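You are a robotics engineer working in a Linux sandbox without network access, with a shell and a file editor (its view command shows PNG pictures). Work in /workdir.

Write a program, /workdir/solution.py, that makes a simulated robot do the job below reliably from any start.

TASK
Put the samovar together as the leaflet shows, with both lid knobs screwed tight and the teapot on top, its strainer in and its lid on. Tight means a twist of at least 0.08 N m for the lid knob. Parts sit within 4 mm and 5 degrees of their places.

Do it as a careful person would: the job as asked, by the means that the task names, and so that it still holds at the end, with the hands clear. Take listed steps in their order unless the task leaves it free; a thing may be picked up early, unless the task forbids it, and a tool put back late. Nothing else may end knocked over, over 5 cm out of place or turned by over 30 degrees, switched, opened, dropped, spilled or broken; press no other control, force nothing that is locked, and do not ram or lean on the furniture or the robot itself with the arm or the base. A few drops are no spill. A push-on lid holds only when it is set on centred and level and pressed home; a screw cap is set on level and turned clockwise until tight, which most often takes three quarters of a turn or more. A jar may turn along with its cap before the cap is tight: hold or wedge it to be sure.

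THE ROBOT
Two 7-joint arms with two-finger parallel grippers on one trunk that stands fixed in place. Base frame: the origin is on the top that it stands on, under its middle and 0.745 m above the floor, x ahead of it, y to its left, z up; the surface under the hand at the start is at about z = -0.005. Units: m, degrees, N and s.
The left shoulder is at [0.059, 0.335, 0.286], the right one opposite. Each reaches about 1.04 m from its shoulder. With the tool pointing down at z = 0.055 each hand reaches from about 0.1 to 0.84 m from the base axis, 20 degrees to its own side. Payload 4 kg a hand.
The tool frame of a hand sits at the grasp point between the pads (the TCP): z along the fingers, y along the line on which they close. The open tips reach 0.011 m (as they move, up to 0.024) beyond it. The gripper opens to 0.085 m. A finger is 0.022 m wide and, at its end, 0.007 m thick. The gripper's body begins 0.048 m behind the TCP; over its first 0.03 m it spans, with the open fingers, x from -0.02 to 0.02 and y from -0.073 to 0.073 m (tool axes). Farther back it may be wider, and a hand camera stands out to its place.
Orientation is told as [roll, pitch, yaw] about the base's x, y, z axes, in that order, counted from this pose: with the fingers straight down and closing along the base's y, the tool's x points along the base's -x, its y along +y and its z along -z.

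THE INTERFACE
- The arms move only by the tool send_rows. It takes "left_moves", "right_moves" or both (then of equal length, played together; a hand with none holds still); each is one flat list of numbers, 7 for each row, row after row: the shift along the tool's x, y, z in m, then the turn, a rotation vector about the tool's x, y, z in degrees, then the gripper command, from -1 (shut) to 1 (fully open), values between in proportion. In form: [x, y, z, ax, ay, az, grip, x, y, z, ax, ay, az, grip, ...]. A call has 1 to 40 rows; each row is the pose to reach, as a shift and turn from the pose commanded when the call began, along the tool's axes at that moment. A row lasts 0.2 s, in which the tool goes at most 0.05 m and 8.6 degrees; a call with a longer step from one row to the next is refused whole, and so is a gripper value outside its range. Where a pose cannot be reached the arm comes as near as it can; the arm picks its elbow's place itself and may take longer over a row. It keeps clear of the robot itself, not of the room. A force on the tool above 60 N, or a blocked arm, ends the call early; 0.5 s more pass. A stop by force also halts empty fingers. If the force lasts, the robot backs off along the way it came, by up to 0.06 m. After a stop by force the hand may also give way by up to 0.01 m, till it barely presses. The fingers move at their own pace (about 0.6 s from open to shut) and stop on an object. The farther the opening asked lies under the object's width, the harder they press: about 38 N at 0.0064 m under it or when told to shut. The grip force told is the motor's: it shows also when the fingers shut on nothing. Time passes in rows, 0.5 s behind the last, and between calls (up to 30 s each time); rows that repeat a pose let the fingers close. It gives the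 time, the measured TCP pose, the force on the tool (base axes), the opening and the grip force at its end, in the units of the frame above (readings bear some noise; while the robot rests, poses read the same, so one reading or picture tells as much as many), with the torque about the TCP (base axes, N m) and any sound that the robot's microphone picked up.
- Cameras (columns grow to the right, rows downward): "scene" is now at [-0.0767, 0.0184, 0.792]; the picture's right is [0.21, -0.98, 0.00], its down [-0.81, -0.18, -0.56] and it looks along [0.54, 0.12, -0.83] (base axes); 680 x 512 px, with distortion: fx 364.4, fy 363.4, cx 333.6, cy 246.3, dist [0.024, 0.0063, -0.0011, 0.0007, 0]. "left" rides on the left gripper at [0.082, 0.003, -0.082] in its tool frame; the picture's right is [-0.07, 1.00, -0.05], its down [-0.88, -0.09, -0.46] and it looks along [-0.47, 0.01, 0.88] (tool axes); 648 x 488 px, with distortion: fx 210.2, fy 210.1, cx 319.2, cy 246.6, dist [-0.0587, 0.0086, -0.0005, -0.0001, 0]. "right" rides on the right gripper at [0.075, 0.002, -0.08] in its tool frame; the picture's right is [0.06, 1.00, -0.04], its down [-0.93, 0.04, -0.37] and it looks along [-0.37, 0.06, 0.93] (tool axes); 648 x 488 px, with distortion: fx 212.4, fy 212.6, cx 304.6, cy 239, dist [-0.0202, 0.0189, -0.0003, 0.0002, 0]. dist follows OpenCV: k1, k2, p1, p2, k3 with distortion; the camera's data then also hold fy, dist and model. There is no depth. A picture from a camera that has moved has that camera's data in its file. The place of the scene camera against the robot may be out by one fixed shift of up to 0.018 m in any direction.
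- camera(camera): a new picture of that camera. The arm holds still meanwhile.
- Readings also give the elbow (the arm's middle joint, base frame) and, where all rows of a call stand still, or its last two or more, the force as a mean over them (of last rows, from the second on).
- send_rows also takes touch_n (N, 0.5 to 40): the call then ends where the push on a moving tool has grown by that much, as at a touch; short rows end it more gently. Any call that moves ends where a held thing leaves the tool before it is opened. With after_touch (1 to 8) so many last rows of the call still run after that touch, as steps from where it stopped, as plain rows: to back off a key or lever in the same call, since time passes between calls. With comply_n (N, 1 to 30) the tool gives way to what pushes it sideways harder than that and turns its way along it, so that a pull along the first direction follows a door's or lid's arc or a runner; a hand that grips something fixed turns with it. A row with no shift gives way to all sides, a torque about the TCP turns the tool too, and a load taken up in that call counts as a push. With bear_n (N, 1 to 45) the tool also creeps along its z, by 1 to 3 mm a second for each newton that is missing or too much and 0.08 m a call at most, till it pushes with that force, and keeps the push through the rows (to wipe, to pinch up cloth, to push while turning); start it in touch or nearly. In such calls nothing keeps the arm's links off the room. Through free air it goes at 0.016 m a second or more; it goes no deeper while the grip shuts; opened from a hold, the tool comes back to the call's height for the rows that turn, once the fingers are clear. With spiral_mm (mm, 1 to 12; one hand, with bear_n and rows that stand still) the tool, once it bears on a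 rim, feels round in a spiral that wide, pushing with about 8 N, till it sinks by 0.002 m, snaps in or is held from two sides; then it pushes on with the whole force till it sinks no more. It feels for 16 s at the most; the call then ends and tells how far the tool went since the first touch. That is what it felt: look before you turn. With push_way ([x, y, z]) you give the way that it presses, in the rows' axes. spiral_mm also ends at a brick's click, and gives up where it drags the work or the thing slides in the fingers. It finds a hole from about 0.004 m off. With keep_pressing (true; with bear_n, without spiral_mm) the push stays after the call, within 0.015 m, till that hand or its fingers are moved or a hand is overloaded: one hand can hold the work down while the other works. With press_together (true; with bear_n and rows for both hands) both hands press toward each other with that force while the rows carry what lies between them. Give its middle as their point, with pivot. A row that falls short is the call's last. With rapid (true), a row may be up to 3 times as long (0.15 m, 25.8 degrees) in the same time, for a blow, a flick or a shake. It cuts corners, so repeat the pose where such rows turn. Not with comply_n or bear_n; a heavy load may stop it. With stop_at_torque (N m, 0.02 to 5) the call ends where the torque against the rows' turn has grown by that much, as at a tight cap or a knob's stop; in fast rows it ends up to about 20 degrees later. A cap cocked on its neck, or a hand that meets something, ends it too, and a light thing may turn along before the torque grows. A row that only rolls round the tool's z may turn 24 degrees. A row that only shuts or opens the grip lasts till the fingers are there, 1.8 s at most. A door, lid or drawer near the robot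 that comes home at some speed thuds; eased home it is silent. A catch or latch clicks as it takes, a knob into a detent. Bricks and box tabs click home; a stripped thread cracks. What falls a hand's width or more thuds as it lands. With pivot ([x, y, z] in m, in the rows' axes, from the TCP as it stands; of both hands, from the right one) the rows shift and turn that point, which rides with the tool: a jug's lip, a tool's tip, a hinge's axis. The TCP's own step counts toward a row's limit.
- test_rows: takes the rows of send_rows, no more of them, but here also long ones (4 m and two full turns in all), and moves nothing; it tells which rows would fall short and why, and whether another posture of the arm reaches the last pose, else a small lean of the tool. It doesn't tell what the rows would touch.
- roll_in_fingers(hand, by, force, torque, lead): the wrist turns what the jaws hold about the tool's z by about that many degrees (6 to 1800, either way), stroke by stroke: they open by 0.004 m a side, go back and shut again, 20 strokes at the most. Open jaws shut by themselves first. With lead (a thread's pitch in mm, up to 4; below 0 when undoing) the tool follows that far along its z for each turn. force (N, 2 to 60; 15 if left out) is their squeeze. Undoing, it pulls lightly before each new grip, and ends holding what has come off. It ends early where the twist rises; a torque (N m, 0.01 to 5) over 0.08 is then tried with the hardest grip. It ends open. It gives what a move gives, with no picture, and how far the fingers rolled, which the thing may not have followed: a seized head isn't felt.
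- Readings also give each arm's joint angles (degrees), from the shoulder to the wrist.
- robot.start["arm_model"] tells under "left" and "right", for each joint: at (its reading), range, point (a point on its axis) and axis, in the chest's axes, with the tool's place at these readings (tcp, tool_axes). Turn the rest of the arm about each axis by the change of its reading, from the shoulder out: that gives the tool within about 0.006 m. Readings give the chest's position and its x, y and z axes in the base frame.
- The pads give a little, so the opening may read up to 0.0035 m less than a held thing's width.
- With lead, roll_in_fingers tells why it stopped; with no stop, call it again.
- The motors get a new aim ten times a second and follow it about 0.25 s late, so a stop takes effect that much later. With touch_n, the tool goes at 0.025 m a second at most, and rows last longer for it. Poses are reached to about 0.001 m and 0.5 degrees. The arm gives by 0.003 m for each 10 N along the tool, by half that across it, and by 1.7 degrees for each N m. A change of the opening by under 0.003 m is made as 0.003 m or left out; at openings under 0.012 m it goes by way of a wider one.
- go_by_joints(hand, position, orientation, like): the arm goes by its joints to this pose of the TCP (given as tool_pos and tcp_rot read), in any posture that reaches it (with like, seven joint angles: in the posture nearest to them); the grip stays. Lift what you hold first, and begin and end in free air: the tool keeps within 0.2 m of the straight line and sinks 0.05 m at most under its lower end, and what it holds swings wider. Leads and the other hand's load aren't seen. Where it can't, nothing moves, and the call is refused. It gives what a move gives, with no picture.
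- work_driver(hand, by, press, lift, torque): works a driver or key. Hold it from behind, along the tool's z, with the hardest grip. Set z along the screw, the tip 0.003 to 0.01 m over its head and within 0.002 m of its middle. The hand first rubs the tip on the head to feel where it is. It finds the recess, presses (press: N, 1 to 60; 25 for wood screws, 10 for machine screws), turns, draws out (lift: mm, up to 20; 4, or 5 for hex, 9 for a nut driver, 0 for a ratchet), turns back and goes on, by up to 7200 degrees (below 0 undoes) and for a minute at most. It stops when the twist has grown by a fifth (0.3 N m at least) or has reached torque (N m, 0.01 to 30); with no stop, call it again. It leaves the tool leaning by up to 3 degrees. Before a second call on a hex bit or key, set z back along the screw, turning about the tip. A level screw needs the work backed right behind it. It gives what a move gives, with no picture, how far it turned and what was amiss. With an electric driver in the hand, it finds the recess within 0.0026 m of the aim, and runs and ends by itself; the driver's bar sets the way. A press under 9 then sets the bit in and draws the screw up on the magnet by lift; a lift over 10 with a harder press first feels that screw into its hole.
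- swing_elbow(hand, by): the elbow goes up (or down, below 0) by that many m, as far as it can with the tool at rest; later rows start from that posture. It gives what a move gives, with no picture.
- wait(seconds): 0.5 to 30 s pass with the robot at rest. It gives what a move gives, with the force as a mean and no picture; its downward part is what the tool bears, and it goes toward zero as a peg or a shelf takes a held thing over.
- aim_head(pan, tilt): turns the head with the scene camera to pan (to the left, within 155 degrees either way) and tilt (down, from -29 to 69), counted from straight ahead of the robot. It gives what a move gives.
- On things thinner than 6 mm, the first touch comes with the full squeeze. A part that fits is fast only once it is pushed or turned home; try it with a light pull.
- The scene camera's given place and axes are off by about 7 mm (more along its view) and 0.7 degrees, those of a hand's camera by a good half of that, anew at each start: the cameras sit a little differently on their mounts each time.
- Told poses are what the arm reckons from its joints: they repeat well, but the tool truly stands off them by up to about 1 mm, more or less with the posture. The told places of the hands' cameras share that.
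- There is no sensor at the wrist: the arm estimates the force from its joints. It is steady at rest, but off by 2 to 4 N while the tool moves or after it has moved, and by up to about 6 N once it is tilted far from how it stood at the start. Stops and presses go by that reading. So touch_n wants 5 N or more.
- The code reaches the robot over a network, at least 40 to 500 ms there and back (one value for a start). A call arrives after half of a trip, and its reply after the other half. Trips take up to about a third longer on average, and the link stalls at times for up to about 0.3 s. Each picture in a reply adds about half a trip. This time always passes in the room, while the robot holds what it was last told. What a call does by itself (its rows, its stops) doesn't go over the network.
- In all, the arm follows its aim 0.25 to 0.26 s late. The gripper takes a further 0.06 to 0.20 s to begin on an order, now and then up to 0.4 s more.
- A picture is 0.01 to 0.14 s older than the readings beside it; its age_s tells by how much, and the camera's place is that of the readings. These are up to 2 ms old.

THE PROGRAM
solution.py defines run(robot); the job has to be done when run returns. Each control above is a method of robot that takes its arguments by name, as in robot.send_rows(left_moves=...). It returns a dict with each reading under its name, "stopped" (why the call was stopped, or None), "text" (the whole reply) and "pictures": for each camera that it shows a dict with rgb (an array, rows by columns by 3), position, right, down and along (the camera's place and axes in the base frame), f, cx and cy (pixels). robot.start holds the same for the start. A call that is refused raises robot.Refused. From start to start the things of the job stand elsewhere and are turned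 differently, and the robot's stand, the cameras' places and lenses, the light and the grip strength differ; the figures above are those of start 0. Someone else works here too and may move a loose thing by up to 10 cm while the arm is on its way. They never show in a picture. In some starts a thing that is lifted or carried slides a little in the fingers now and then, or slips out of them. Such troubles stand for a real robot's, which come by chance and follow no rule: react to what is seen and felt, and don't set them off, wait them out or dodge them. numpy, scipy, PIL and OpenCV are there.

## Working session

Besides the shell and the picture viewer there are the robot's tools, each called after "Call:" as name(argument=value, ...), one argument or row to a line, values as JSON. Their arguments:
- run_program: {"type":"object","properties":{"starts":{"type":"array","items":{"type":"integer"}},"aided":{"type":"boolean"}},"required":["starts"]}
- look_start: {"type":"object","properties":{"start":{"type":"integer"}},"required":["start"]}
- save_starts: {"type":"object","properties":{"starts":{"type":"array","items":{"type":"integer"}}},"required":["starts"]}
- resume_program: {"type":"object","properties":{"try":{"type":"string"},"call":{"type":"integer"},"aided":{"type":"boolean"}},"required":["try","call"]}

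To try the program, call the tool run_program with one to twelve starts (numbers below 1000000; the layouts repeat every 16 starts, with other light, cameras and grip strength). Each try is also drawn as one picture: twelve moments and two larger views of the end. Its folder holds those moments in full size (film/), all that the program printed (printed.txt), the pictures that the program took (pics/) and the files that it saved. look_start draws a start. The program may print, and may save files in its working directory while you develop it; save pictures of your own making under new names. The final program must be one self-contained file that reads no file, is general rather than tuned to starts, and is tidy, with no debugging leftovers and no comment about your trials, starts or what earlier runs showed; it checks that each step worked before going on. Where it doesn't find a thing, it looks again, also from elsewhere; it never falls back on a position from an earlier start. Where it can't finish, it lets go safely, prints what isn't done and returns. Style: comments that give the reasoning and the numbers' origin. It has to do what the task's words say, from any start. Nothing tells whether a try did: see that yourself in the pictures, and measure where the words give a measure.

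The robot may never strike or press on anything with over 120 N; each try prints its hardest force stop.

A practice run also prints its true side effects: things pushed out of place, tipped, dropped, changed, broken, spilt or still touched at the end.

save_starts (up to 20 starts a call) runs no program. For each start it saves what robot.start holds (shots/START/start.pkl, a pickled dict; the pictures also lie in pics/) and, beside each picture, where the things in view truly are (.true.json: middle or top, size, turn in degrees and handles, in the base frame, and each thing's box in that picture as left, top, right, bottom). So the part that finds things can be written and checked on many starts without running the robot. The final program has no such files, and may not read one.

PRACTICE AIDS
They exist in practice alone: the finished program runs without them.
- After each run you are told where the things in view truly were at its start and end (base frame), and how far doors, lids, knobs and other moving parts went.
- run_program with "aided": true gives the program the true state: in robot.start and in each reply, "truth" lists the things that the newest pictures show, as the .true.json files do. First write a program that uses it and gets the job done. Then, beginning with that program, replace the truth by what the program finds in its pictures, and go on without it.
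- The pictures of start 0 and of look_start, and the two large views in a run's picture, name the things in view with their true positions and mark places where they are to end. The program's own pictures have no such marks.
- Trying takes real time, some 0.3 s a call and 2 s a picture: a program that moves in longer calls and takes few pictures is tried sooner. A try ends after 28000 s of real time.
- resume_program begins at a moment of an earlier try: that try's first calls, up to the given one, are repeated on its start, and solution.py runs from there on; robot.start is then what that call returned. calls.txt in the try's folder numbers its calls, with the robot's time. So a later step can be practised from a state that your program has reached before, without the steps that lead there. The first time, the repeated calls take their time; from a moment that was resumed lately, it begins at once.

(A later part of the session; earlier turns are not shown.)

```bash
cd /workdir && cat src/20_shapes.py src/25_parts.py src/70_planning.py
```

```text
# --------------------------------------------------------------------------------------
# The parts. Their measures are read from close pictures, with the board's grid as the rule.
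# --------------------------------------------------------------------------------------

def lathe(*profile, pose=shift()):
    """A turned shape: (radius, height) in mm, from the underside outward, up and in again."""
    return pose, np.array(profile) / 1000


def rod(*stops):
    """Round bars that join stops, each given as x, y, z and radius in mm."""
    lathes = []
    for (*a, radius_a), (*b, radius_b) in zip(stops, stops[1:]):
        length = math.dist(a, b)
        lathes.append(lathe((0, 0), (radius_a, 0), (radius_b, length), (0, length),
                            pose=shift(*np.divide(a, 1000)) @ swing(UP, np.subtract(b, a))))
    return lathes


class Shape:
    """What a thing looks like: the edges that its turned shapes show from a given place.

    A small thing's inner edges blur. It is known by its silhouette alone, and by its `tone`:
    a mix of red, green and blue that is higher inside the silhouette than outside.
    """

    def __init__(self, lathes, tone=None):
        self.tone = tone
        cones, corners, walls = [], [], []
        for pose, profile in lathes:
            axes = pose[:3, :3]
            spacing = 0.012 * math.sqrt((np.ptp(profile, axis=0) * [2, 1]).max())  # 1 mm on a stud, 5 on the body
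            normals = unit(np.diff(profile, axis=0)[:, ::-1] * [1, -1])
            for a, b, normal in zip(profile, profile[1:], normals):
                height = b[1] - a[1] or 1e-5
                cones.append([*carry(pose, a[1] * UP), *axes[:, 2] * np.sign(height), abs(height), a[0], b[0]])
                count = round(math.dist(a, b) / spacing)
                for s in (np.arange(count) + 0.5) / max(count, 1):
                    radius, z = a + (b - a) * s
                    if abs(normal[0]) > 0.05:
                        walls.append([*carry(pose, z * UP), *axes[:, 2], radius, *normal])
            for (radius, z), before, after in zip(profile[1:], normals, normals[1:]):
                out = circle(1, 0, math.ceil(2 * np.pi * radius / spacing)) @ axes.T
                corners.append(np.hstack([carry(pose, z * UP) + radius * out, np.cross(axes[:, 2], out)]
                                         + [n[0] * out + n[1] * axes[:, 2] for n in (before, after)]))
        self.cones, self.corners, self.walls = np.array(cones), np.vstack(corners), np.array(walls)

    def hides(self, points, eye):
        """Which points lie behind the shape; all in its own frame."""
        foot, axis, (height, r0, r1) = self.cones[:, :3], self.cones[:, 3:6], self.cones[:, 6:].T
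        slope, ways, start = (r1 - r0) / height, points - eye, eye - foot
        level, climb = (start * axis).sum(1), ways @ axis.T
        radius = r0 + slope * level
        # A ray meets a cone where a t^2 + 2 b t + c = 0; t is 1 at the point.
        a = (ways ** 2).sum(1, keepdims=True) - climb ** 2 * (1 + slope ** 2)
        b = ways @ start.T - climb * (level + slope * radius)
        c = (start ** 2).sum(1) - level ** 2 - radius ** 2
        hidden = np.zeros(len(points), bool)
        with np.errstate(invalid="ignore", divide="ignore"):
            root = np.sqrt(b * b - a * c)
            for t in ((-b - root) / a, (-b + root) / a):
                hidden |= ((t > 0) & (t < 1) & (np.abs(level + t * climb - height / 2) <= height / 2)).any(1)
        return hidden

    def edges(self, eye):
        """Points on the outlines and sharp corners seen from `eye`, and the edges' directions there."""
        place, tangent, before, after = np.split(self.corners, 4, axis=1)
        faces = [((eye - place) * normal).sum(1) > 0 for normal in (before, after)]
        sharp = (before * after).sum(1) < 0.7
        kept = (faces[0] != faces[1]) | (faces[0] & sharp)
        found = [(place[kept], tangent[kept], unit(before + after)[kept])]
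        middle, axis, radius, outward, upward = np.split(self.walls, [3, 6, 7, 8], axis=1)
        above = ((eye - middle) * axis).sum(1, keepdims=True)
        aside = eye - middle - above * axis
        grazing = (radius - upward * above / outward) / (np.linalg.norm(aside, axis=1, keepdims=True) + 1e-9)
        kept = np.abs(grazing[:, 0]) < 1
        for side in (-1, 1):
            out = grazing * unit(aside) + side * np.sqrt(np.abs(1 - grazing ** 2)) * np.cross(axis, unit(aside))
            found.append(((middle + radius * out)[kept], (outward * axis - upward * out)[kept],
                          (outward * out + upward * axis)[kept]))
        points, tangents, normals = map(np.vstack, zip(*found))
        beside = points + 0.0003 * normals
        seen = ~self.hides(2 * beside - eye if self.tone else beside, eye)
        tangents *= np.sign((np.cross(tangents, points - eye) * normals).sum(1, keepdims=True))  # clockwise
        return points[seen], tangents[seen]
class Kind:
    """A kind of thing. Its frame lies in the middle of its foot, with z along its axis.

    core, marks: its turned shapes. The marks are those that show how a round core is turned.
    solids: the room that it takes. period: the turn after which it looks the same (0: any).
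    colour: bounds on lightness, red over green and green over blue, as logarithms against the board's.
    tilts: the turns about its x at which it can lie still. grips: see `grip`.
    """

    def __init__(self, name, core, solids, colour, marks=(), period=0, tilts=(0,), grips=(), tone=None):
        self.name, self.solids, self.period, self.grips = name, solids, period, grips
        self.colour = colour
        self.shape, self.core = Shape([*core, *marks], tone), Shape(core, tone)
        self.marks = marks and Shape(marks)
        self.skin = self.shape.corners[::3, :3]
        self.middle = UP * self.shape.corners[:, 2].max() / 2
        self.radius = np.linalg.norm(self.skin - self.middle, axis=1).max()
        self.rests = []  # with the middle over the origin
        for tilt in tilts:
            rest = turn(x=tilt) @ shift(*-self.middle)
            self.rests.append(shift(z=-carry(rest, self.shape.corners[:, :3])[:, 2].min()) @ rest if tilt else shift())

    def stances(self, rest):
        """The turns about the vertical in which a search has to try one of the rests."""
        if 5 < tilt_of(rest) < 175:
            return [turn(z=yaw) @ rest for yaw in range(0, 360, 24)]
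        return [turn(z=yaw) @ rest for yaw in range(0, self.period if self.period and not self.marks else 1, 30)]


class Thing:
    """A thing of some kind, and where it is believed to be."""

    def __init__(self, kind, pose=None):
        self.kind, self.pose = kind, pose
        self.views = []  # the close views taken since it was last moved
        self.misses = []  # the places where it was expected, and was not

    @property
    def middle(self):
        return carry(self.pose, self.kind.middle)

    def lost(self):
        """Forgets where the thing is, and gives the trouble to raise."""
        self.misses.append(self.middle)
        self.pose, self.views = None, []
        return Trouble(f"the {self.kind.name} is not where it was")


Grasp = collections.namedtuple("Grasp", "pose width cost")


def grip(z, width, yaws=range(0, 360, 15), tilts=range(-165, 181, 15), aside=0.0, depth=0.005, cost=0.0):
    """Ways to pinch a thing across its axis at height z, with the finger tips `depth` beyond that place.

    Slanted pads may also take it off their middle, which keeps their lower corners off the table.
    """
    return [Grasp(turn(z=yaw) @ shift(0, aside, z) @ turn(y=tilt) @ FINGERS_DOWN
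                  @ shift(off, 0, depth - tip_reach(width)), width, cost + 500 * abs(off))
            for yaw in yaws for tilt in tilts for off in ((0, -0.004, 0.004) if tilt % 90 == 45 else (0,))]


def ring(x, z):
    """One of the four rings of the tap handle's bow."""
    return lathe((4, -3), (8.2, -3), (8.2, 3), (4, 3), (4, -3), (8.2, -3), pose=shift(x, 0, z) @ turn(x=90))


PALE = (-0.9, 2.0), (0.07, 0.4), (0.06, 0.55)
BLACK = (-2.0, -0.2), (0.05, 0.33), (0.03, 0.35)
GOLDEN = (-1.0, 0.6), (0.2, 0.6), (0.3, 1.5)
RED = (-1.5, 0.6), (0.42, 2.0), (-0.5, 1.5)

COCK = lathe((0, 65), (11.1, 65), (11.1, 92.3), (8.3, 92.3), (6.2, 89.3), (6.2, 67), (0, 67), pose=shift(y=-0.1213))
PINS = [lathe((0, 9), (2.3, 9), (2.3, 21.7), (0, 21.7), pose=shift(x)) for x in (0.062, -0.062)]
SOCKET, STUDS = Shape([COCK]), [(pin[0][0, 3], Shape([pin])) for pin in PINS]

BODY = Kind("body",
            [lathe((35, 15), (35, 45), (70, 60), (77, 80), (81, 110), (84.5, 154), (86.4, 154), (86.4, 159.3),
                   (82.7, 159.3), (74.2, 67), (0, 67))],
            [cylinder(0.087, 0.04, 0.16), box((-0.062, 0.062), (-0.062, 0.062), (0, 0.04)),
             box((-0.12, 0.12), (-0.032, 0.032), (0.115, 0.147)), box((-0.006, 0.006), (-0.157, 0), (0.055, 0.087)),
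             cylinder(0.0115, 0.065, 0.0925, y=-0.1213)], PALE, period=360,
            marks=[*rod((112, -29, 139, 7.5), (112, 29, 139, 7.5)), *rod((-112, -29, 139, 7.5), (-112, 29, 139, 7.5)),
                   *rod((0, -78, 80, 6), (0, -112, 80, 6)),
                   *rod((0, -130, 80, 4.5), (0, -147.5, 78, 4.5), (0, -152.5, 56, 4.5)),
                   COCK])
LID = Kind("lid", [lathe((0, 0), (80, 0), (80, 7), (87.7, 7), (87.7, 10.5), (23.8, 11), (23.8, 35), (0, 35))],
           [cylinder(0.088, 0, 0.011), cylinder(0.024, 0, 0.036), *(cylinder(0.0025, 0, 0.022, x) for x, _ in STUDS)],
           PALE, period=180, marks=PINS,
           grips=grip(0.026, 0.048, tilts=range(-30, 31, 10), depth=0.007))
CROWN = Kind("crown",
             [lathe((25, 20), (25, 0), (28, 0), (28, 17.6), (46, 30.6), (46, 49.5), (43.6, 49.5), (42.6, 35),
                    (20, 33.5), (20, 20))],
             [cylinder(0.028, 0, 0.02), cylinder(0.04, 0.02, 0.034), cylinder(0.046, 0.026, 0.034)]
             + [wall for yaw in range(0, 360, 30)
                for wall in placed(turn(z=yaw), [box((0.043, 0.046), (-0.012, 0.012), (0.034, 0.05))])],
             PALE, tilts=(0, 60, 90, 180),
             grips=grip(0.044, 0.0045, tilts=range(-30, 31, 10), aside=0.0445, depth=0.0065)
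             + grip(0.009, 0.056, yaws=range(0, 360, 30), cost=20))
TEAPOT = Kind("teapot",
              [lathe((0, 0), (28.6, 0), (35.5, 10), (41.9, 20), (45.7, 31), (44.6, 42), (39.3, 52), (27.4, 62),
                     (27.4, 71.6), (24.9, 71.6), (24.9, 60), (40, 30), (0, 4))],
              [cylinder(0.046, 0, 0.05), cylinder(0.038, 0, 0.057), cylinder(0.028, 0, 0.072),
               box((-0.078, 0.078), (-0.007, 0.007), (0.022, 0.068))], RED, period=360,
              marks=[*rod((40, 0, 27.6, 7), (58.5, 0, 39.2, 7), (74.4, 0, 66.3, 3.6)),
                     *rod((-36, 0, 53.5, 4), (-63, 0, 60, 4), (-73.6, 0, 45.7, 4), (-61, 0, 29, 4), (-42, 0, 26, 4))],
              grips=grip(0.068, 0.0555, tilts=(-15, -8, 0, 8, 15), depth=0.0055))
STRAINER = Kind("strainer",
                [lathe((0, 0), (18.8, 0), (22.6, 30), (27, 30), (27, 38.5), (21.5, 38.5), (16.7, 2), (0, 2))],
                [cylinder(0.022, 0, 0.03), cylinder(0.027, 0.03, 0.039)], PALE, tilts=(0, 75, 180),
                grips=grip(0.036, 0.0535, depth=0.004))
TEAPOT_LID = Kind("teapot lid",
                  [lathe((0, 0), (19, 0), (19, 7), (28, 8.7), (19, 12.3), (6.1, 15.4), (7.3, 27), (6.1, 28.5),
                         (0, 28.5))],
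                  [cylinder(0.028, 0, 0.013), cylinder(0.0075, 0, 0.029)], RED, tilts=(0, 138),
                  grips=grip(0.024, 0.0145, tilts=range(-60, 61, 15))
                  + grip(0.0087, 0.056, yaws=range(0, 360, 30), cost=20))
TAP = Kind("tap handle",
           [lathe((0, 0), (5.6, 0), (6, 19), (10.4, 19), (10.4, 22.5), (3, 22.5), (3, 27)),
            ring(0, 0.035), ring(0, 0.055), ring(0.011, 0.045), ring(-0.011, 0.045)],
           [cylinder(0.006, 0, 0.027), cylinder(0.0105, 0.019, 0.023),
            box((-0.0195, 0.0195), (-0.003, 0.003), (0.027, 0.063))], GOLDEN, period=180, tilts=(0, 100),
           grips=grip(0.048, 0.006, yaws=(0, 180), tilts=range(-40, 41, 10))
           + grip(0.045, 0.0385, yaws=(90, 270), cost=15) + grip(0.021, 0.021, yaws=(90, 270), cost=25),
           tone=(0, 1, -1))
KNOB = Kind("lid knob",
            [lathe((0, 8), (3.1, 8), (3.1, 0), (9.3, 0), (9.3, 2), (7.6, 8.5), (12.4, 15.2), (12.4, 25), (9.7, 28.7),
                   (0, 29.5))],
            [cylinder(0.0125, 0, 0.03)], BLACK, tilts=(0, 90, 180), tone=(0, -0.3, -0.3),
            grips=grip(0.02, 0.025) + grip(0.0165, 0.025, tilts=(-150, -135, -120, 120, 135, 150)))
BLOCK = Kind("wooden block", [lathe((0, 0), (25, 0), (25, 20), (6.5, 20), (6.5, 1), (0, 1))],
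             [cylinder(0.025, 0, 0.02)], GOLDEN)
# The leaflet leans back by 30 degrees. It is known by its edges and by the rules between its ten panels.
LEAFLET = Kind("leaflet",
               [bar for x in (-210, -123, -41, 41, 123, 210) for bar in rod((x, 0, 0, 0.3), (x, 153, 265, 0.3))]
               + [bar for y, z in ((0, 0), (72, 125), (140, 243), (153, 265))
                  for bar in rod((-210, y, z, 0.3), (210, y, z, 0.3))],
               placed(turn(x=-30), [box((-0.225, 0.225), (-0.008, 0.1), (0, 0.32))])
               + [box((-0.225, 0.225), (0.07, 0.2), (0, 0.13))], PALE, period=360)
# --------------------------------------------------------------------------------------
# Planning: which arm, which grasp, and from where to look
# --------------------------------------------------------------------------------------

BACK = 0.06  # a grasp begins and ends this far back along the fingers
GAPE, LOOSE = 0.02, 0.012  # the fingers open this much wider than a thing to take it, and to let it go
STEEP = math.cos(math.radians(62))  # the hand leans no further from the vertical

Plan = collections.namedtuple("Plan", "worth arm grasp goal")


def lean_of(tool):
    return math.degrees(math.acos(np.clip(-tool[2, 2], -1, 1)))


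def comfort(arm, tool):
    """Up to 20 points for a pose that the arm works at easily, with the fingers down and the pads level."""
    if tool[2, 2] > -STEEP or abs(tool[2, 1]) > 0.4:
        return -math.inf
    ease = min(arm.ease(pose) for pose in (tool, tool @ shift(z=-BACK), shift(z=0.045) @ tool))
    if ease < 1:
        return -math.inf
    # With its last joint far round, the arm swings its elbow out.
    return min(ease, 20) - 0.4 * lean_of(tool) - 30 * abs(tool[2, 1]) - (arm.posture(tool)[6] / 40) ** 2


def room(arm, tool, opening, around, touched):
    """Up to 40 points for room round the hand. It may come closer to `touched`: the thing and the floor."""
    points = hand_points(round(opening, 3))
    gap = min(arm.gap(tool @ shift(z=-back), points, around) for back in (0, 0.02, BACK))
    near = touched.gap(carry(tool, points))
    if gap < 0.0015 or near < 0.001:
        return -math.inf
    return 30 * math.sqrt(min(gap / 0.02, 1)) + 10 * min(near / 0.004, 1)


def best_plan(scene, arms, thing, start, goals, grasps):
    """The best way to take a thing from a pose to one of the goals without letting go; or None.

    `arms` and `goals` pair each choice with points of its own.
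    """
    kind, around = thing.kind, Solids(scene.obstacles(thing))
    known = {}

    def once(rate, key, tool):  # many grasps of a round thing put the tool in the same pose
        key = *key, (tool.round(4) + 0).tobytes()
        if key not in known:
            known[key] = rate()
        return known[key]

    def comfort_at(arm, tool):
        return once(lambda: comfort(arm, tool), [arm], tool)

    def room_at(pose, plan, wider):
        tool, opening = pose @ plan.grasp.pose, plan.grasp.width + wider
        return once(lambda: room(plan.arm, tool, opening, around, Solids(scene.floor() + placed(pose, kind.solids))),
                    [plan.arm, opening], tool)

    ends = np.array([goal @ turn(z=yaw) for goal, _ in goals for yaw in range(0, 360, kind.period or 15)])
    bonuses = np.repeat([bonus for _, bonus in goals], len(ends) // len(goals))
    plans = []
    for (arm, favour), grasp in itertools.product(arms, grasps):
        worth = favour - grasp.cost + comfort(arm, start @ grasp.pose)
        if worth > -math.inf:
            tools = ends @ grasp.pose
            plans += [Plan(worth + bonuses[k] + comfort_at(arm, tools[k]), arm, grasp, ends[k])
                      for k in np.flatnonzero(tools[:, 2, 2] < -STEEP)]
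    best = Plan(-math.inf, None, None, None)
    for plan in sorted(plans, key=lambda plan: -plan.worth):
        if plan.worth + 80 <= best.worth:
            break
        worth = plan.worth + room_at(start, plan, GAPE)
        if worth + 40 > best.worth:
            worth += room_at(plan.goal, plan, LOOSE)
            if worth > best.worth:
                best = plan._replace(worth=worth)
    return best if best.arm else None


def free_places(scene, arms, thing):
    """A few roomy places on the board to set a thing down: the best for each arm, and for both."""
    spots = scene.spots(scene.board[:3, 3], BOARD_HALF - thing.kind.radius - 0.02, 0.03)
    spots = spots[spots[:, 2] < scene.board[2, 3] + 0.001]
    solids = Solids(scene.obstacles(thing))
    gaps = np.min([solids.gaps(spots + z * UP).min(0) for z in (0.01, 0.13)], 0)
    eases = np.array([[min(arm.ease(shift(*spot + 0.06 * UP) @ turn(z=heading(arm.shoulder - spot)) @ FINGERS_DOWN), 25)
                       for spot in spots] for arm in arms])
    worth = 250 * np.minimum(gaps, 0.13) - 15 * np.linalg.norm(spots - thing.middle, axis=1)
    worth[gaps < thing.kind.radius + 0.015] = -math.inf
    chosen = set()
    for ease in (*eases, eases.min(0)):
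        first = np.argmax(worth + ease)
        chosen |= {first, np.argmax(worth + ease - 100 * (np.linalg.norm(spots - spots[first], axis=1) < 0.08))}
    return [shift(*spots[k]) for k in sorted(chosen) if worth[k] > -math.inf]


def vantages(scene, arm, target, back, count, others):
    """Tool poses from which the hand's camera sees a point from different sides, `back` or more away."""
    solids, options = Solids(scene.obstacles() + scene.floor()), []
    leans = [shift()] + [turn(*way) for lean in (18, 38) for way in circle(lean, 0, 6)]
    for further, lean, yaw in itertools.product((0, 0.05, 0.13), leans, range(0, 360, 30)):
        tool = shift(*target) @ lean @ turn(z=yaw) @ FINGERS_DOWN @ shift(z=-back - further)
        if arm.ease(tool) > 3:
            options.append((tool, carry(tool, EYE), arm.posture(tool), 0.7 * lean_of(tool) + 250 * further))

    def usable(option):
        tool, eye = option[:2]
        return arm.gap(tool, hand_points(OPEN), solids) > 0.012 and not any(
            other.kind.shape.hides(carry(inverse(other.pose), [target]), carry(inverse(other.pose), eye))[0]
            for other in others)

    def price(option):
        _, eye, posture, cost = option
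        apart = min([50] + [angle_between(eye - target, earlier[1] - target) for earlier in chosen])
        last = chosen[-1][2] if chosen else arm.posture(arm.aim)
        return cost - apart + 0.04 * np.abs(posture - last).max() + (posture[6] / 65) ** 4

    chosen = []
    for _ in range(count):
        chosen += itertools.islice(filter(usable, sorted(options, key=price)), 1)
    if not chosen:
        raise Trouble(f"the {arm.name} hand can get no view of {np.round(target, 2)}")
    return [option[0] for option in chosen]
```

```bash
cd /workdir && cat src/40_views.py src/50_finding.py src/60_scene.py
```

```text
# --------------------------------------------------------------------------------------
# Pictures, and the gridded board as their yardstick
# --------------------------------------------------------------------------------------

BOARD_HALF = np.array([0.36, 0.165])
BOARD_THICK = 0.009
GRID = 0.04


def sample(image, pixels):
    """The image at pixel positions of any shape."""
    count = pixels.size // 2
    rows = np.zeros((count // 256 + 1, 256, 2), np.float32)  # OpenCV takes no very long rows
    rows.reshape(-1, 2)[:count] = pixels.reshape(-1, 2)
    values = cv2.remap(image, rows, None, cv2.INTER_LINEAR, borderMode=cv2.BORDER_REPLICATE)
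    return values.reshape(-1, *image.shape[2:])[:count].reshape(pixels.shape[:-1] + image.shape[2:])


def peaks(curves):
    """Where each row is highest, between its samples, counted from the row's middle; and how high."""
    rows = np.arange(len(curves))
    best = np.clip(curves.argmax(1), 1, curves.shape[1] - 2)
    before, top, after = (curves[rows, best + k] for k in (-1, 0, 1))
    part = np.clip((after - before) / 2 / np.maximum(2 * top - before - after, 1e-9), -1, 1)
    return best + part - (curves.shape[1] - 1) / 2, top


def grain_of(image, blur):
    """The way across the edges at each pixel, as the cosine and sine of twice its angle; 0 where plain."""
    smooth = functools.partial(cv2.GaussianBlur, ksize=(0, 0), sigmaX=0.7 * blur)
    dx, dy = (cv2.Scharr(smooth(image), -1, *order, scale=blur / 32) for order in ((1, 0), (0, 1)))
    xx, yy, xy = (smooth(product.mean(2)) for product in (dx * dx, dy * dy, dx * dy))
    return np.dstack([xx - yy, 2 * xy]) / (xx + yy + 0.025 ** 2)[..., None]  # 2.5 % a pixel is above the noise


class View:
    """One picture, freed of distortion, and where it was taken from."""

    def __init__(self, camera, picture, mount, tool=None, opening=None):
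        self.camera, self.tool, self.opening = camera, tool, opening
        self.told = shift(*picture["position"])
        self.told[:3, :3] = np.transpose([picture["right"], picture["down"], picture["along"]])
        self.f = picture["f"]
        # The camera's data count from the picture's corner, OpenCV from the first pixel's middle.
        self.lens = np.array([[self.f, 0, picture["cx"] - 0.5], [0, picture.get("fy", self.f), picture["cy"] - 0.5],
                              [0, 0, 1]])
        self.size = picture["rgb"].shape[1::-1]
        source = cv2.initUndistortRectifyMap(self.lens, np.array(picture.get("dist", [0.0] * 5)), None, self.lens,
                                             self.size, cv2.CV_32FC2)[0]
        self.rgb = np.float32(cv2.remap(np.ascontiguousarray(picture["rgb"], np.uint8), source, None, cv2.INTER_CUBIC))
        self.frame = np.pad(((source >= 2) & (source <= np.subtract(self.size, 3))).all(2)[2:-2, 2:-2], 2)
        # In logarithms, differences depend neither on the exposure nor on the colour cast.
        # The 20 grey levels keep the grain of black things small.
        self.logs = np.log(self.rgb + 20)
        self.blur, self.grain = 1, grain_of(self.logs, 1)
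        self.mount(mount)

    def mount(self, correction):
        """Sets how the camera truly sits, and masks its own hand."""
        self.pose = self.told @ correction
        self.eye = self.pose[:3, 3]
        self.matrix = self.lens @ inverse(self.pose)[:3]
        self.free = self.frame.astype(np.uint8)
        if self.tool is not None:
            for solid in placed(self.tool, finger_solids(self.opening) + HAND_SOLIDS[:1]):
                outline = cv2.convexHull(self.project(skin([solid], 1.0)).round().astype(np.int32))
                cv2.fillConvexPoly(self.free, outline, 0)
        self.free = cv2.erode(self.free, np.ones((3, 3), np.uint8))

    def project(self, points):
        scaled = points @ self.matrix[:, :3].T + self.matrix[:, 3]
        return scaled[..., :2] / np.maximum(scaled[..., 2:], 1e-3)

    def rays(self, pixels):
        """The directions of pixels, in the camera's own axes."""
        return np.concatenate([pixels, np.ones_like(pixels[..., :1])], -1) @ np.linalg.inv(self.lens).T

    def shows(self, pixels):
        return sample(self.free, pixels) > 0

    def board_colour(self, board):
        """The logarithms of the board's colour here: the middle of the bluer half of what is seen on it."""
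        pixels = self.project(carry(board, skin([box(*np.outer(BOARD_HALF, (-1, 1)), (0, 0))], 0.008)))
        colours = sample(self.logs, pixels)[self.shows(pixels)]
        blue = colours @ [-1, 0, 1]
        return np.median(colours[blue >= np.median(blue)], 0) if len(colours) > 20 else np.log([100, 125, 150])

    def softened(self, blur):
        """The same view with edges that are felt from `blur` times as far."""
        soft = copy.copy(self)
        if blur > 1:
            soft.blur, soft.grain = blur, grain_of(self.logs, blur)
        return soft

    def pixel_size(self, points):
        return (points - self.eye) @ self.pose[:3, 2] / self.f


def find_board(view):
    """The board's rough pose, as the rectangle of its size that is bluest against its surround; or None."""
    cell, best = 0.005, (0.15, None)  # the board is some 0.4 bluer than the table; things on it halve that
    ticks = np.arange(-0.9, 0.9, cell)
    plane = np.stack([*np.meshgrid(ticks, ticks), np.zeros((len(ticks), len(ticks)))], -1)
    for yaw in range(0, 180, 2):
        frame = shift(0.45) @ turn(z=yaw)
        pixels = view.project(carry(frame, plane))
        seen = view.shows(pixels).astype(np.float32)
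        blue = sample(view.logs[..., 2] - view.logs[..., 0], pixels)
        blue = np.clip(blue - np.median(blue[seen > 0]), 0, 0.6) * seen
        sums = []
        for margin in (0, 0.03):
            size = tuple(int(n) | 1 for n in 2 * (BOARD_HALF + margin) / cell)
            sums.append((cv2.boxFilter(blue, -1, size, normalize=False, borderType=cv2.BORDER_CONSTANT), np.prod(size)))
        (inner, inner_count), (whole, whole_count) = sums
        contrast = inner / inner_count - (whole - inner) / (whole_count - inner_count)
        if contrast.max() > best[0]:
            best = contrast.max(), frame @ shift(*plane.reshape(-1, 3)[contrast.argmax()])
    return best[1]


def board_marks(view, board, lines, reach, outline):
    """Finds pieces of the board's outline or grid, within `reach` of where they are expected.

    `lines` holds their places along the board's x and y. Gives each piece's ray, axis and due place.
    """
    middles = [(axis, place, along) for axis in (0, 1) for place in lines[axis]
               for along in np.arange(-8, 9) * GRID if abs(along) < BOARD_HALF[1 - axis] - 0.02]
    axes, places, alongs = map(np.array, zip(*middles))
    across, lengthwise = np.eye(3)[axes], np.eye(3)[1 - axes]
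    middles = places[:, None] * across + alongs[:, None] * lengthwise
    step = 0.0005
    offsets = np.arange(-round(reach / step), round(reach / step) + 1) * step
    # The thin lines come out dashed from afar, so each piece is averaged along its length.
    pixels = view.project(carry(board, middles[:, None, None] + offsets[:, None] * across[:, None, None]
                                + np.linspace(-0.018, 0.018, 19)[:, None, None] * lengthwise[:, None, None]))
    colours = sample(view.logs, pixels)
    blur = max(view.pixel_size(board[:3, 3]) * 0.7, 0.0007) / step
    seen = view.shows(pixels).all((1, 2)) & (view.pixel_size(carry(board, middles)) > 0)
    blue = (colours - view.board_colour(board)) @ [-1, 0, 1]
    if outline:
        steps = ndimage.gaussian_filter1d(np.clip(blue, -0.3, -0.1).mean(1), 0.004 / step, order=1) * 0.01 / step
        found, strength = peaks(steps * -np.sign(places)[:, None])
        good = seen & (strength > 0.12)
    else:
        ridge = -ndimage.gaussian_filter1d(colours[..., :2].mean((1, 3)), blur, order=2, truncate=6) * blur ** 2
        found, strength = peaks(ridge)
        plain = colours[:, :, [0, -1]].std((1, 2)).max(1) < 0.07  # no thing lies beside the line
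        good = seen & plain & (strength > 0.008) & (blue.mean((1, 2)) > -0.12)
    spots = carry(board, middles + (found * step)[:, None] * across)
    return view.rays(view.project(spots))[good], axes[good], places[good]


def find_pads(views):
    """Where the TCP lies in a hand camera's axes, from the open pads in the mean of its pictures."""
    view = views[0]
    y, tip = view.opening / 2, tip_reach(view.opening)
    # Edges of a pad's dark face and of its light flank: two ends, and the way from dark to light.
    edges = np.array([[(-0.011, y, tip - 0.030), (-0.011, y, tip - 0.007), (-1, 0, 0)],
                      [(-0.006, y, tip), (0.006, y, tip), (0, 0, 1)],
                      [(0.011, y + 0.0011, tip - 0.035), (0.011, y + 0.0011, tip - 0.007), (0, 1, 0)],
                      [(0.011, y + 0.0073, tip - 0.035), (0.011, y + 0.0073, tip - 0.016), (0, -1, 0)],
                      [(0.011, y + 0.0025, tip - 0.0375), (0.011, y + 0.0065, tip - 0.0375), (0, 0, 1)]])
    edges = np.vstack([edges, edges * [1, -1, 1]])
    points = np.linspace(edges[:, 0], edges[:, 1], 8, axis=1)
    ends = view.project(carry(view.tool, np.stack([edges[:, 0], edges[:, 1], edges[:, 0] + 1e-4 * edges[:, 2]])))
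    normals = unit(ends[1] - ends[0])[:, ::-1] * [1, -1]
    normals *= np.sign(((ends[2] - ends[0]) * normals).sum(1, keepdims=True))
    grey = np.mean([other.rgb.mean(2) for other in views], 0, dtype=np.float32)
    offset = np.zeros(3)
    for step, count in ((0.001, 15), (0.00015, 10)):
        blur = max(1.0, step / view.pixel_size(view.tool[:3, 3]))
        slopes = np.dstack([ndimage.gaussian_filter(grey, blur, order=order) for order in ((0, 1), (1, 0))]) * blur
        tries = offset + step * np.array(list(itertools.product(range(-count, count + 1), repeat=3)))
        pixels = view.project(carry(view.tool, tries[:, None, None] + points))
        scores = np.tanh((sample(slopes, pixels) * normals[:, None]).sum(-1) / 15).mean((1, 2))
        offset = tries[scores.argmax()]
    return carry(inverse(view.pose) @ view.tool, offset)


def nudge(six):
    """A small change of pose, from a shift and a turn."""
    return shift(*six[:3]) @ turn(*six[3:])


def calibrate(views, board):
    """Finds the board's pose and how each camera truly sits, so that all views agree on the grid.

    The outline comes first: it cannot be mistaken for its neighbour, as a grid line can.
    From afar a camera's shift looks much like a turn; its hand's own pads tell the two apart.
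    """
    cameras = ("left", "right", "scene")
    own = [[view for view in views if view.camera == hand] for hand in cameras[:2]]
    if min(map(len, own)) < 2:
        raise Trouble("a hand's camera got too few views of the board")
    pads = [(some[0], find_pads(some)) for some in own]
    # The board and its grid are free. How far the arms and mounts may be out is in the robot's description.
    spreads = np.array([0.1, 0.1, 0.1, 10, 0.02, 0.02] + [0.0004] * 6 + ([0.004] * 3 + [0.4] * 3) * 2
                       + [0.012] * 3 + [0.7] * 3)

    def unpack(x):
        x = x * spreads
        return (board @ shift(*x[:3]) @ turn(z=x[3]), shift(*x[4:6]),
                {camera: nudge(six) for camera, six in zip(cameras, x[12:].reshape(-1, 6))},
                dict(zip(cameras, (shift(*x[6:9]), shift(*x[9:12]), shift()))))

    def misses(x, marks):
        pose, grid, mounts, slack = unpack(x)
        out = []
        for view, outline, (rays, axes, places) in marks:
            eye = inverse(pose if outline else pose @ grid) @ slack[view.camera] @ view.told @ mounts[view.camera]
            ways = rays @ eye[:3, :3].T
            hits = eye[:3, 3] - ways * (eye[2, 3] / ways[:, 2:])
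            out.append((hits[np.arange(len(axes)), axes] - places) / (0.004 if outline else 0.0007))
        return np.concatenate(out)

    def residuals(x, marks, limit):
        mounts = unpack(x)[2]
        at_pads = [carry(inverse(view.tool) @ view.told @ mounts[view.camera], tcp) / 0.0001 for view, tcp in pads]
        return np.concatenate([x, *at_pads, limit * np.arctan(misses(x, marks) / limit)])

    edges = [(-half, half) for half in BOARD_HALF]
    lines = [[place for place in (np.arange(-9, 9) + 0.5) * GRID if abs(place) < half - 0.01] for half in BOARD_HALF]
    x, rims, rulings = np.zeros(len(spreads)), [], []
    for outline, reach, limit in ((True, 0.04, 3), (True, 0.015, 1), (False, 0.012, 5), (False, 0.005, 1)):
        pose, grid = unpack(x)[:2]
        if outline:
            rims = [(view, True, board_marks(view, pose, edges, reach, True)) for view in views]
        else:
            rulings = [(view, False, board_marks(view, pose @ grid, lines, reach, False)) for view in views]
        x = least_squares(residuals, x, args=(rims + rulings, limit), max_nfev=30).x
        pose, _, mounts, _ = unpack(x)
        for view in views:
            view.mount(mounts[view.camera])
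    left = np.abs(misses(x, rulings))
    if len(left) < 150 or np.median(left) > 1.5:
        raise Trouble("the pictures do not agree on the board's grid")
    return pose, mounts
# --------------------------------------------------------------------------------------
# Finding things: their edges are laid over the pictures and moved until they fit
# --------------------------------------------------------------------------------------

def outline(view, shape, pose, others=()):
    """The edge points that a view shows of a shape, their pixels, and the way across each edge."""
    points, tangents = shape.edges(carry(inverse(pose), view.eye))
    points, ahead = carry(pose, points), carry(pose, points + 1e-4 * tangents)
    for other in others:
        into = inverse(other.pose)
        seen = ~other.kind.shape.hides(carry(into, points + 0.002 * unit(view.eye - points)), carry(into, view.eye))
        points, ahead = points[seen], ahead[seen]
    pixels = view.project(points)
    return points, pixels, unit(view.project(ahead) - pixels)[:, ::-1] * [1, -1]


def support(view, shape, pixels, across):
    """How well the picture bears out each edge point, from -1 to 1."""
    x, y = across.T.astype(np.float32)
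    grain = sample(view.grain, pixels)
    along = grain[..., 0] * (x * x - y * y) + grain[..., 1] * (2 * x * y)
    if not shape.tone:
        return along
    step = np.subtract(*(sample(view.logs, pixels + side * view.blur * across) for side in (-1.5, 1.5)))
    return (1 + along) / 2 * np.tanh(step @ np.float32(shape.tone) / 0.15)


def agreement(view, shape, pixels, across):
    """The mean support of the edge points that are in view, and their share."""
    seen = view.shows(pixels)
    return (support(view, shape, pixels, across) * seen).sum(-1) / np.maximum(seen.sum(-1), 8), seen.mean(-1)


def likeness(views, shape, pose, others=()):
    """The agreement of a shape's edges with the views that show it."""
    outlines = [(view, *outline(view, shape, pose, others)[1:]) for view in views]
    scores = [agreement(view, shape, pixels, across) for view, pixels, across in outlines if len(pixels)]
    return sum(score * share for score, share in scores) / max(sum(share for _, share in scores), len(views) / 4)


def upper_mean(scores):
    """For each column the mean over the better views; the rest may be hidden. NaN: out of the picture."""
    wanted = np.maximum(np.ceil(0.6 * np.isfinite(scores).sum(0)), min(3, len(scores))).astype(int)
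    sums = np.nancumsum(-np.sort(-scores, axis=0), axis=0)
    return sums[wanted - 1, np.arange(len(wanted))] / wanted


def sweep(views, kind, stances, spots):
    """Tries a kind in each stance on each spot. Gives the poses that fit best, one for each neighbourhood."""
    tiles = np.unique(spots[:, :2] // (0.06 + kind.radius / 2), axis=0, return_inverse=True)[1].ravel()
    scores = np.zeros((len(stances), len(spots)))
    for tile, (index, stance) in itertools.product(np.unique(tiles), enumerate(stances)):
        here = spots[tiles == tile]  # within a tile the same edges are seen
        by_view = np.full((len(views), len(here)), np.nan)
        for view, row in zip(views, by_view):
            if not view.shows(view.project(here + carry(stance, kind.middle))).any():
                continue
            points, _, across = outline(view, kind.core, shift(*here.mean(0)) @ stance)
            some = slice(None, None, len(points) // 70 + 1)
            pixels = view.project((here - here.mean(0))[:, None] + points[some])
            score, share = agreement(view, kind.core, pixels, across[some])
            row[:] = np.where(share > 0.4, score, np.nan)
        scores[index, tiles == tile] = upper_mean(by_view)
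    poses = []
    while len(poses) < 2 + len(stances) // 3 and scores.max(initial=0) > 0.1:
        index, spot = np.unravel_index(scores.argmax(), scores.shape)
        poses.append(shift(*spots[spot]) @ stances[index])
        scores[index, np.linalg.norm(spots - spots[spot], axis=1) < 0.02] = 0
    return poses


def spun(views, kind, pose, others):
    """The pose turned about its axis so that the marks fit best."""
    step = 2.5 if kind is LID else 5  # the studs are thin
    return max((pose @ turn(z=yaw) for yaw in np.arange(0, kind.period, step)),
               key=lambda turned: likeness(views, kind.marks, turned, [*others, Thing(kind, turned)]))


def nearest_edges(view, shape, pixels, across, reach):
    """How many pixels across the picture's nearest clear edge lies, and how far it is trusted (0 to 1)."""
    steps = np.arange(-int(2 * reach) - 5, int(2 * reach) + 6) / 2
    along = across[:, ::-1] * [1, -1]
    lines = pixels[:, None] + steps[:, None] * across[:, None]
    colours = np.mean([sample(view.rgb, lines + side * along[:, None]) for side in (-1, 0, 1)], 0)
    slopes = 2 * np.linalg.norm(ndimage.gaussian_filter1d(colours, 1.2, axis=1, order=1), axis=2)
    crests = slopes == ndimage.maximum_filter1d(slopes, 3, axis=1)
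    apt = np.clip(2 * support(view, shape, lines.swapaxes(0, 1), across).T, 0, 1) * view.shows(lines)
    best = (np.sqrt(slopes) * crests * apt * np.exp(-(steps / reach) ** 2 / 2)).argmax(1)
    found, strength = peaks(slopes * (np.abs(np.arange(len(steps)) - best[:, None]) <= 1))
    trust = np.minimum(strength / 25, 1) * apt[np.arange(len(best)), best]
    return found / 2, trust * view.shows(pixels) * (np.abs(found / 2) < 1.4 * reach)


def fit(views, shape, pose, frame, spreads, others=(), reach=0.005):
    """Moves a pose until the shape's edges lie on the pictures' edges.

    `spreads` tell how far it may be out: along, then about the axes of `frame`.
    """
    def moved(x):
        return frame @ nudge(x * spreads) @ inverse(frame)

    x = np.zeros(6)
    for span in np.geomspace(reach, 0.001, 5):
        slopes, misses, weights, limits = [np.zeros((0, 6))], [[]], [[]], [[]]
        changes = [moved(x + 0.01 * axis) @ inverse(moved(x)) for axis in np.eye(6)]
        for view in views:
            points, pixels, across = outline(view, shape, moved(x) @ pose, others)
            if len(points) < 6 or not view.shows(pixels).any():
                continue
            size = max(view.pixel_size(points.mean(0)), 0.0002)
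            miss, trust = nearest_edges(view, shape, pixels, across, max(span / size, 1.5))
            slopes.append(np.transpose([((view.project(carry(change, points)) - pixels) * across).sum(1) / 0.01
                                        for change in changes]))
            misses.append(miss)
            # The points of one view share their errors (0.3 pixels, 0.3 mm), so they count as 20 at most.
            weights.append(trust * min(1, 20 / (trust.sum() + 1e-6)) / (0.3 ** 2 + (0.0003 / size) ** 2))
            limits.append(np.full(len(miss), max(span / size / 2, 0.8)))
        slopes, misses, weights, limits = map(np.concatenate, (slopes, misses, weights, limits))
        step = np.zeros(6)
        for _ in range(5):
            weighed = slopes.T * weights / (1 + ((misses - slopes @ step) / limits) ** 2)
            step = np.linalg.solve(weighed @ slopes + np.eye(6), weighed @ misses - x)
        x += step
    return moved(x) @ pose
# How far a pose may be out, along and about x, y and z: of a thing that lies flat, of one that may be
# propped up, and, in the tool's axes, of one between the pads, which leave it only to slide and to swivel.
FLAT = np.array([0.01, 0.01, 0.001, 0.3, 0.3, 20])
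PROPPED = np.array([0.005, 0.005, 0.005, 12, 12, 12])
SEATED = np.array([0.003, 0.003, 0.00005, 0.03, 0.03, 3])
ASKEW = np.array([0.003, 0.003, 0.003, 3, 3, 3])
MATE = np.array([0.001, 0.001, 0.0005, 0.01, 0.01, 0.01])
PINCHED = np.array([0.00025, 0.0002, 0.00025, 0.15, 0.25, 0.4])
SLID = np.array([0.001, 0.0003, 0.001, 0.5, 2, 1])


def still_there(view, thing, others):
    """Whether a close view bears out a thing's pose, to the few mm that a single one can tell."""
    pose = fit([view], thing.kind.shape, thing.pose, shift(*thing.middle), SEATED, others)
    return distance(pose, thing.pose) < 0.005 and likeness([view], thing.kind.shape, pose, others) > 0.3


class Scene:
    """The board and the things on and round it, as far as they are known."""

    def __init__(self, board, views, fixtures):
        self.board, self.fixtures = board, fixtures
        self.tints = {camera: np.median([view.board_colour(board) for view in views if view.camera == camera], 0)
                      for camera in {view.camera for view in views}}
        # Large things come first, so that no piece of them is taken for a small one.
        self.things = [Thing(kind) for kind in
                       (BODY, LEAFLET, LID, TEAPOT, CROWN, BLOCK, TEAPOT_LID, STRAINER, TAP, KNOB, KNOB)]
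        (self.body, self.leaflet, self.lid, self.teapot, self.crown, _, self.teapot_lid, self.strainer, self.tap,
         *self.knobs) = self.things

    def others(self, *without):
        """The things that may hide something."""
        return [thing for thing in self.things if thing.pose is not None and thing not in (self.leaflet, *without)]

    def floor(self):
        return placed(self.board, [box(*np.outer(BOARD_HALF, (-1, 1)), (-0.1, 0)),
                                   box((-2, 2), (-2, 2), (-0.2, -BOARD_THICK))])

    def obstacles(self, *without):
        """All that stands on the table. What lies outside the searched area counts as full up to 0.25 m."""
        known = self.leaflet.pose is not None
        solids = self.fixtures + placed(self.board, [box((-2, 2), (0.45 if known else 0.22, 2), (0, 0.25)),
                                                     box((-2, -0.7), (-2, 2), (0, 0.25))])
        for thing in self.others(*without) + [self.leaflet] * known:
            solids = solids + placed(thing.pose, thing.kind.solids)
        return solids

    def spots(self, middle, half, step):
        """A grid of places where a thing may lie: on the board, the table and the samovar's lid."""
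        ticks = [np.arange(-h, h + step / 2, step) + at for h, at in zip(half, carry(inverse(self.board), middle))]
        grid = np.stack(np.meshgrid(*ticks, [0.0]), -1).reshape(-1, 3)
        grid[(np.abs(grid[:, :2]) > BOARD_HALF).any(1), 2] = -BOARD_THICK
        spots = carry(self.board, grid)
        if self.lid.pose is not None:
            raised = spots * [1, 1, 0] + (self.lid.pose[2, 3] + 0.011) * UP
            spots = np.vstack([spots, raised[np.linalg.norm(raised - self.lid.middle, axis=1) < 0.085]])
        return spots

    def coloured(self, views, kind, places):
        """At which places most views show the kind's colour. All but pale metal stands out from its surround."""
        shares = []
        for view in views:
            colours = (view.logs - self.tints[view.camera]) @ np.float32([[1 / 3, 1, 0], [1 / 3, -1, 1], [1 / 3, 0, -1]])
            mask = cv2.inRange(colours, *np.transpose(kind.colour)) / np.float32(255)
            width = round(5 * kind.radius * view.f / view.eye[2])
            share = cv2.GaussianBlur(mask, (0, 0), 2) - (kind.colour != PALE) * cv2.blur(mask, (width, width))
            pixels = view.project(places)
            shares.append(np.where(view.shows(pixels), sample(share, pixels), np.nan))
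        return upper_mean(np.array(shares)) > 0.3

    def best_of(self, thing, views, poses, least):
        """Fits each of the poses, and gives the thing the best one if its likeness is above `least`."""
        kind, others = thing.kind, self.others(thing)

        def fitted(shape, pose, spreads, reach=0.005):
            pose = fit(views, shape, pose, shift(*carry(pose, kind.middle)), spreads, others, reach)
            return likeness(views, shape, pose, others), pose

        score, pose = max((fitted(kind.core, pose, FLAT) for pose in poses), key=lambda f: f[0], default=(0, None))
        if pose is None:
            return False
        spreads = FLAT
        inside = BOARD_HALF - np.abs(carry(inverse(self.board) @ pose, kind.middle)[:2])
        if kind.grips and abs(inside.min()) < kind.radius:  # it may lie propped on the board's edge
            propped = fitted(kind.core, fitted(kind.core, pose, PROPPED, 0.008)[1], PROPPED)
            if propped[0] > score + 0.015 and angle_between(propped[1][:3, 2], pose[:3, 2]) > 3:
                (score, pose), spreads = propped, PROPPED
        if score < least:
            return False
        thing.pose = fitted(kind.shape, spun(views, kind, pose, others), spreads)[1] if kind.marks else pose
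        return True

    def search(self, thing, views, middle=None, half=(0.58, 0.33), shunned=(), least=0.35):
        """Looks for a thing in wide views, in the usual attitude first. Tells whether it was found."""
        kind, thing.pose, thing.views = thing.kind, None, []
        if kind is LEAFLET:  # it stands behind the board and faces it
            spots = self.spots(carry(self.board, [0, 0.26, 0]), (0.5, 0.09), 0.007)
            stances = [moved_to(self.board, 0) @ turn(z=yaw) for yaw in np.arange(-25, 26, 2.5)]
            poses = sweep(views, kind, stances, spots)[:3]  # they may be out by a panel
            return self.best_of(thing, views, [pose @ shift(x) for pose in poses for x in (0, -0.082, 0.082)], 0.38)
        spots = self.spots(self.board[:3, 3] if middle is None else middle, half, 0.004)
        taken = Solids(self.fixtures + [cylinder(0.01, -1, 1, *place[:2]) for place in shunned]
                       + [solid for other in self.others() for solid in placed(other.pose, other.kind.solids)])
        poses = []
        for rest in kind.rests:
            middle = carry(rest, kind.middle)
            free = spots[self.coloured(views, kind, spots + middle)]
            poses += sweep(views, kind, kind.stances(rest), free[taken.gaps(free + middle).min(0) > 0.005])
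            if kind is not KNOB and self.best_of(thing, views, poses, 0.5):
                return True
        return self.best_of(thing, views, poses, least)

    def take_stock(self, views):
        """Looks for all things that are missing. The body's tap tells the board's front from its back."""
        for thing in self.things:
            if thing.pose is None and self.search(thing, views) and thing is self.body:
                self.board = self.board @ turn(z=180 * (thing.pose[:3, 1] @ self.board[:3, 1] < 0))

    def pin_down(self, thing, views):
        """Finds a thing's exact pose in close views, trying every attitude. Tells whether it is there."""
        soft = [view.softened(0.0012 / view.pixel_size(thing.middle)) for view in views]
        spots = self.spots(thing.middle, (0.03, 0.03), 0.0025)
        poses = [pose for rest in thing.kind.rests for pose in sweep(soft, thing.kind, thing.kind.stances(rest), spots)]
        return self.best_of(thing, views, poses, 0.4)

    def pin_askew(self, thing, views):
        """The same for a thing that may hang on a rim, up to 2 cm and 25 degrees from where it is expected."""
        kind, others = thing.kind, self.others(thing)

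        def fitted(pose):
            for reach in (0.008, 0.003):
                pose = fit(views, kind.shape, pose, shift(*carry(pose, kind.middle)), ASKEW, others, reach)
            return likeness(views, kind.shape, pose, others), pose

        found = [fitted(thing.pose)]
        if found[0][0] < 0.47:
            soft = [view.softened(0.0015 / view.pixel_size(thing.middle)) for view in views]
            stances = [turn(*way) @ moved_to(thing.pose, 0) @ shift(*-kind.middle)
                       for way in (np.zeros(3), *circle(12, 0, 6), *circle(24, 0, 12))]
            spots = thing.middle + 0.003 * np.array(list(itertools.product(range(-7, 8), repeat=3)))
            found += map(fitted, sweep(soft, kind, stances, spots))
        score, pose = max(found, key=lambda one: one[0])
        if score > 0.4:
            thing.pose = pose
        return score > 0.4
```

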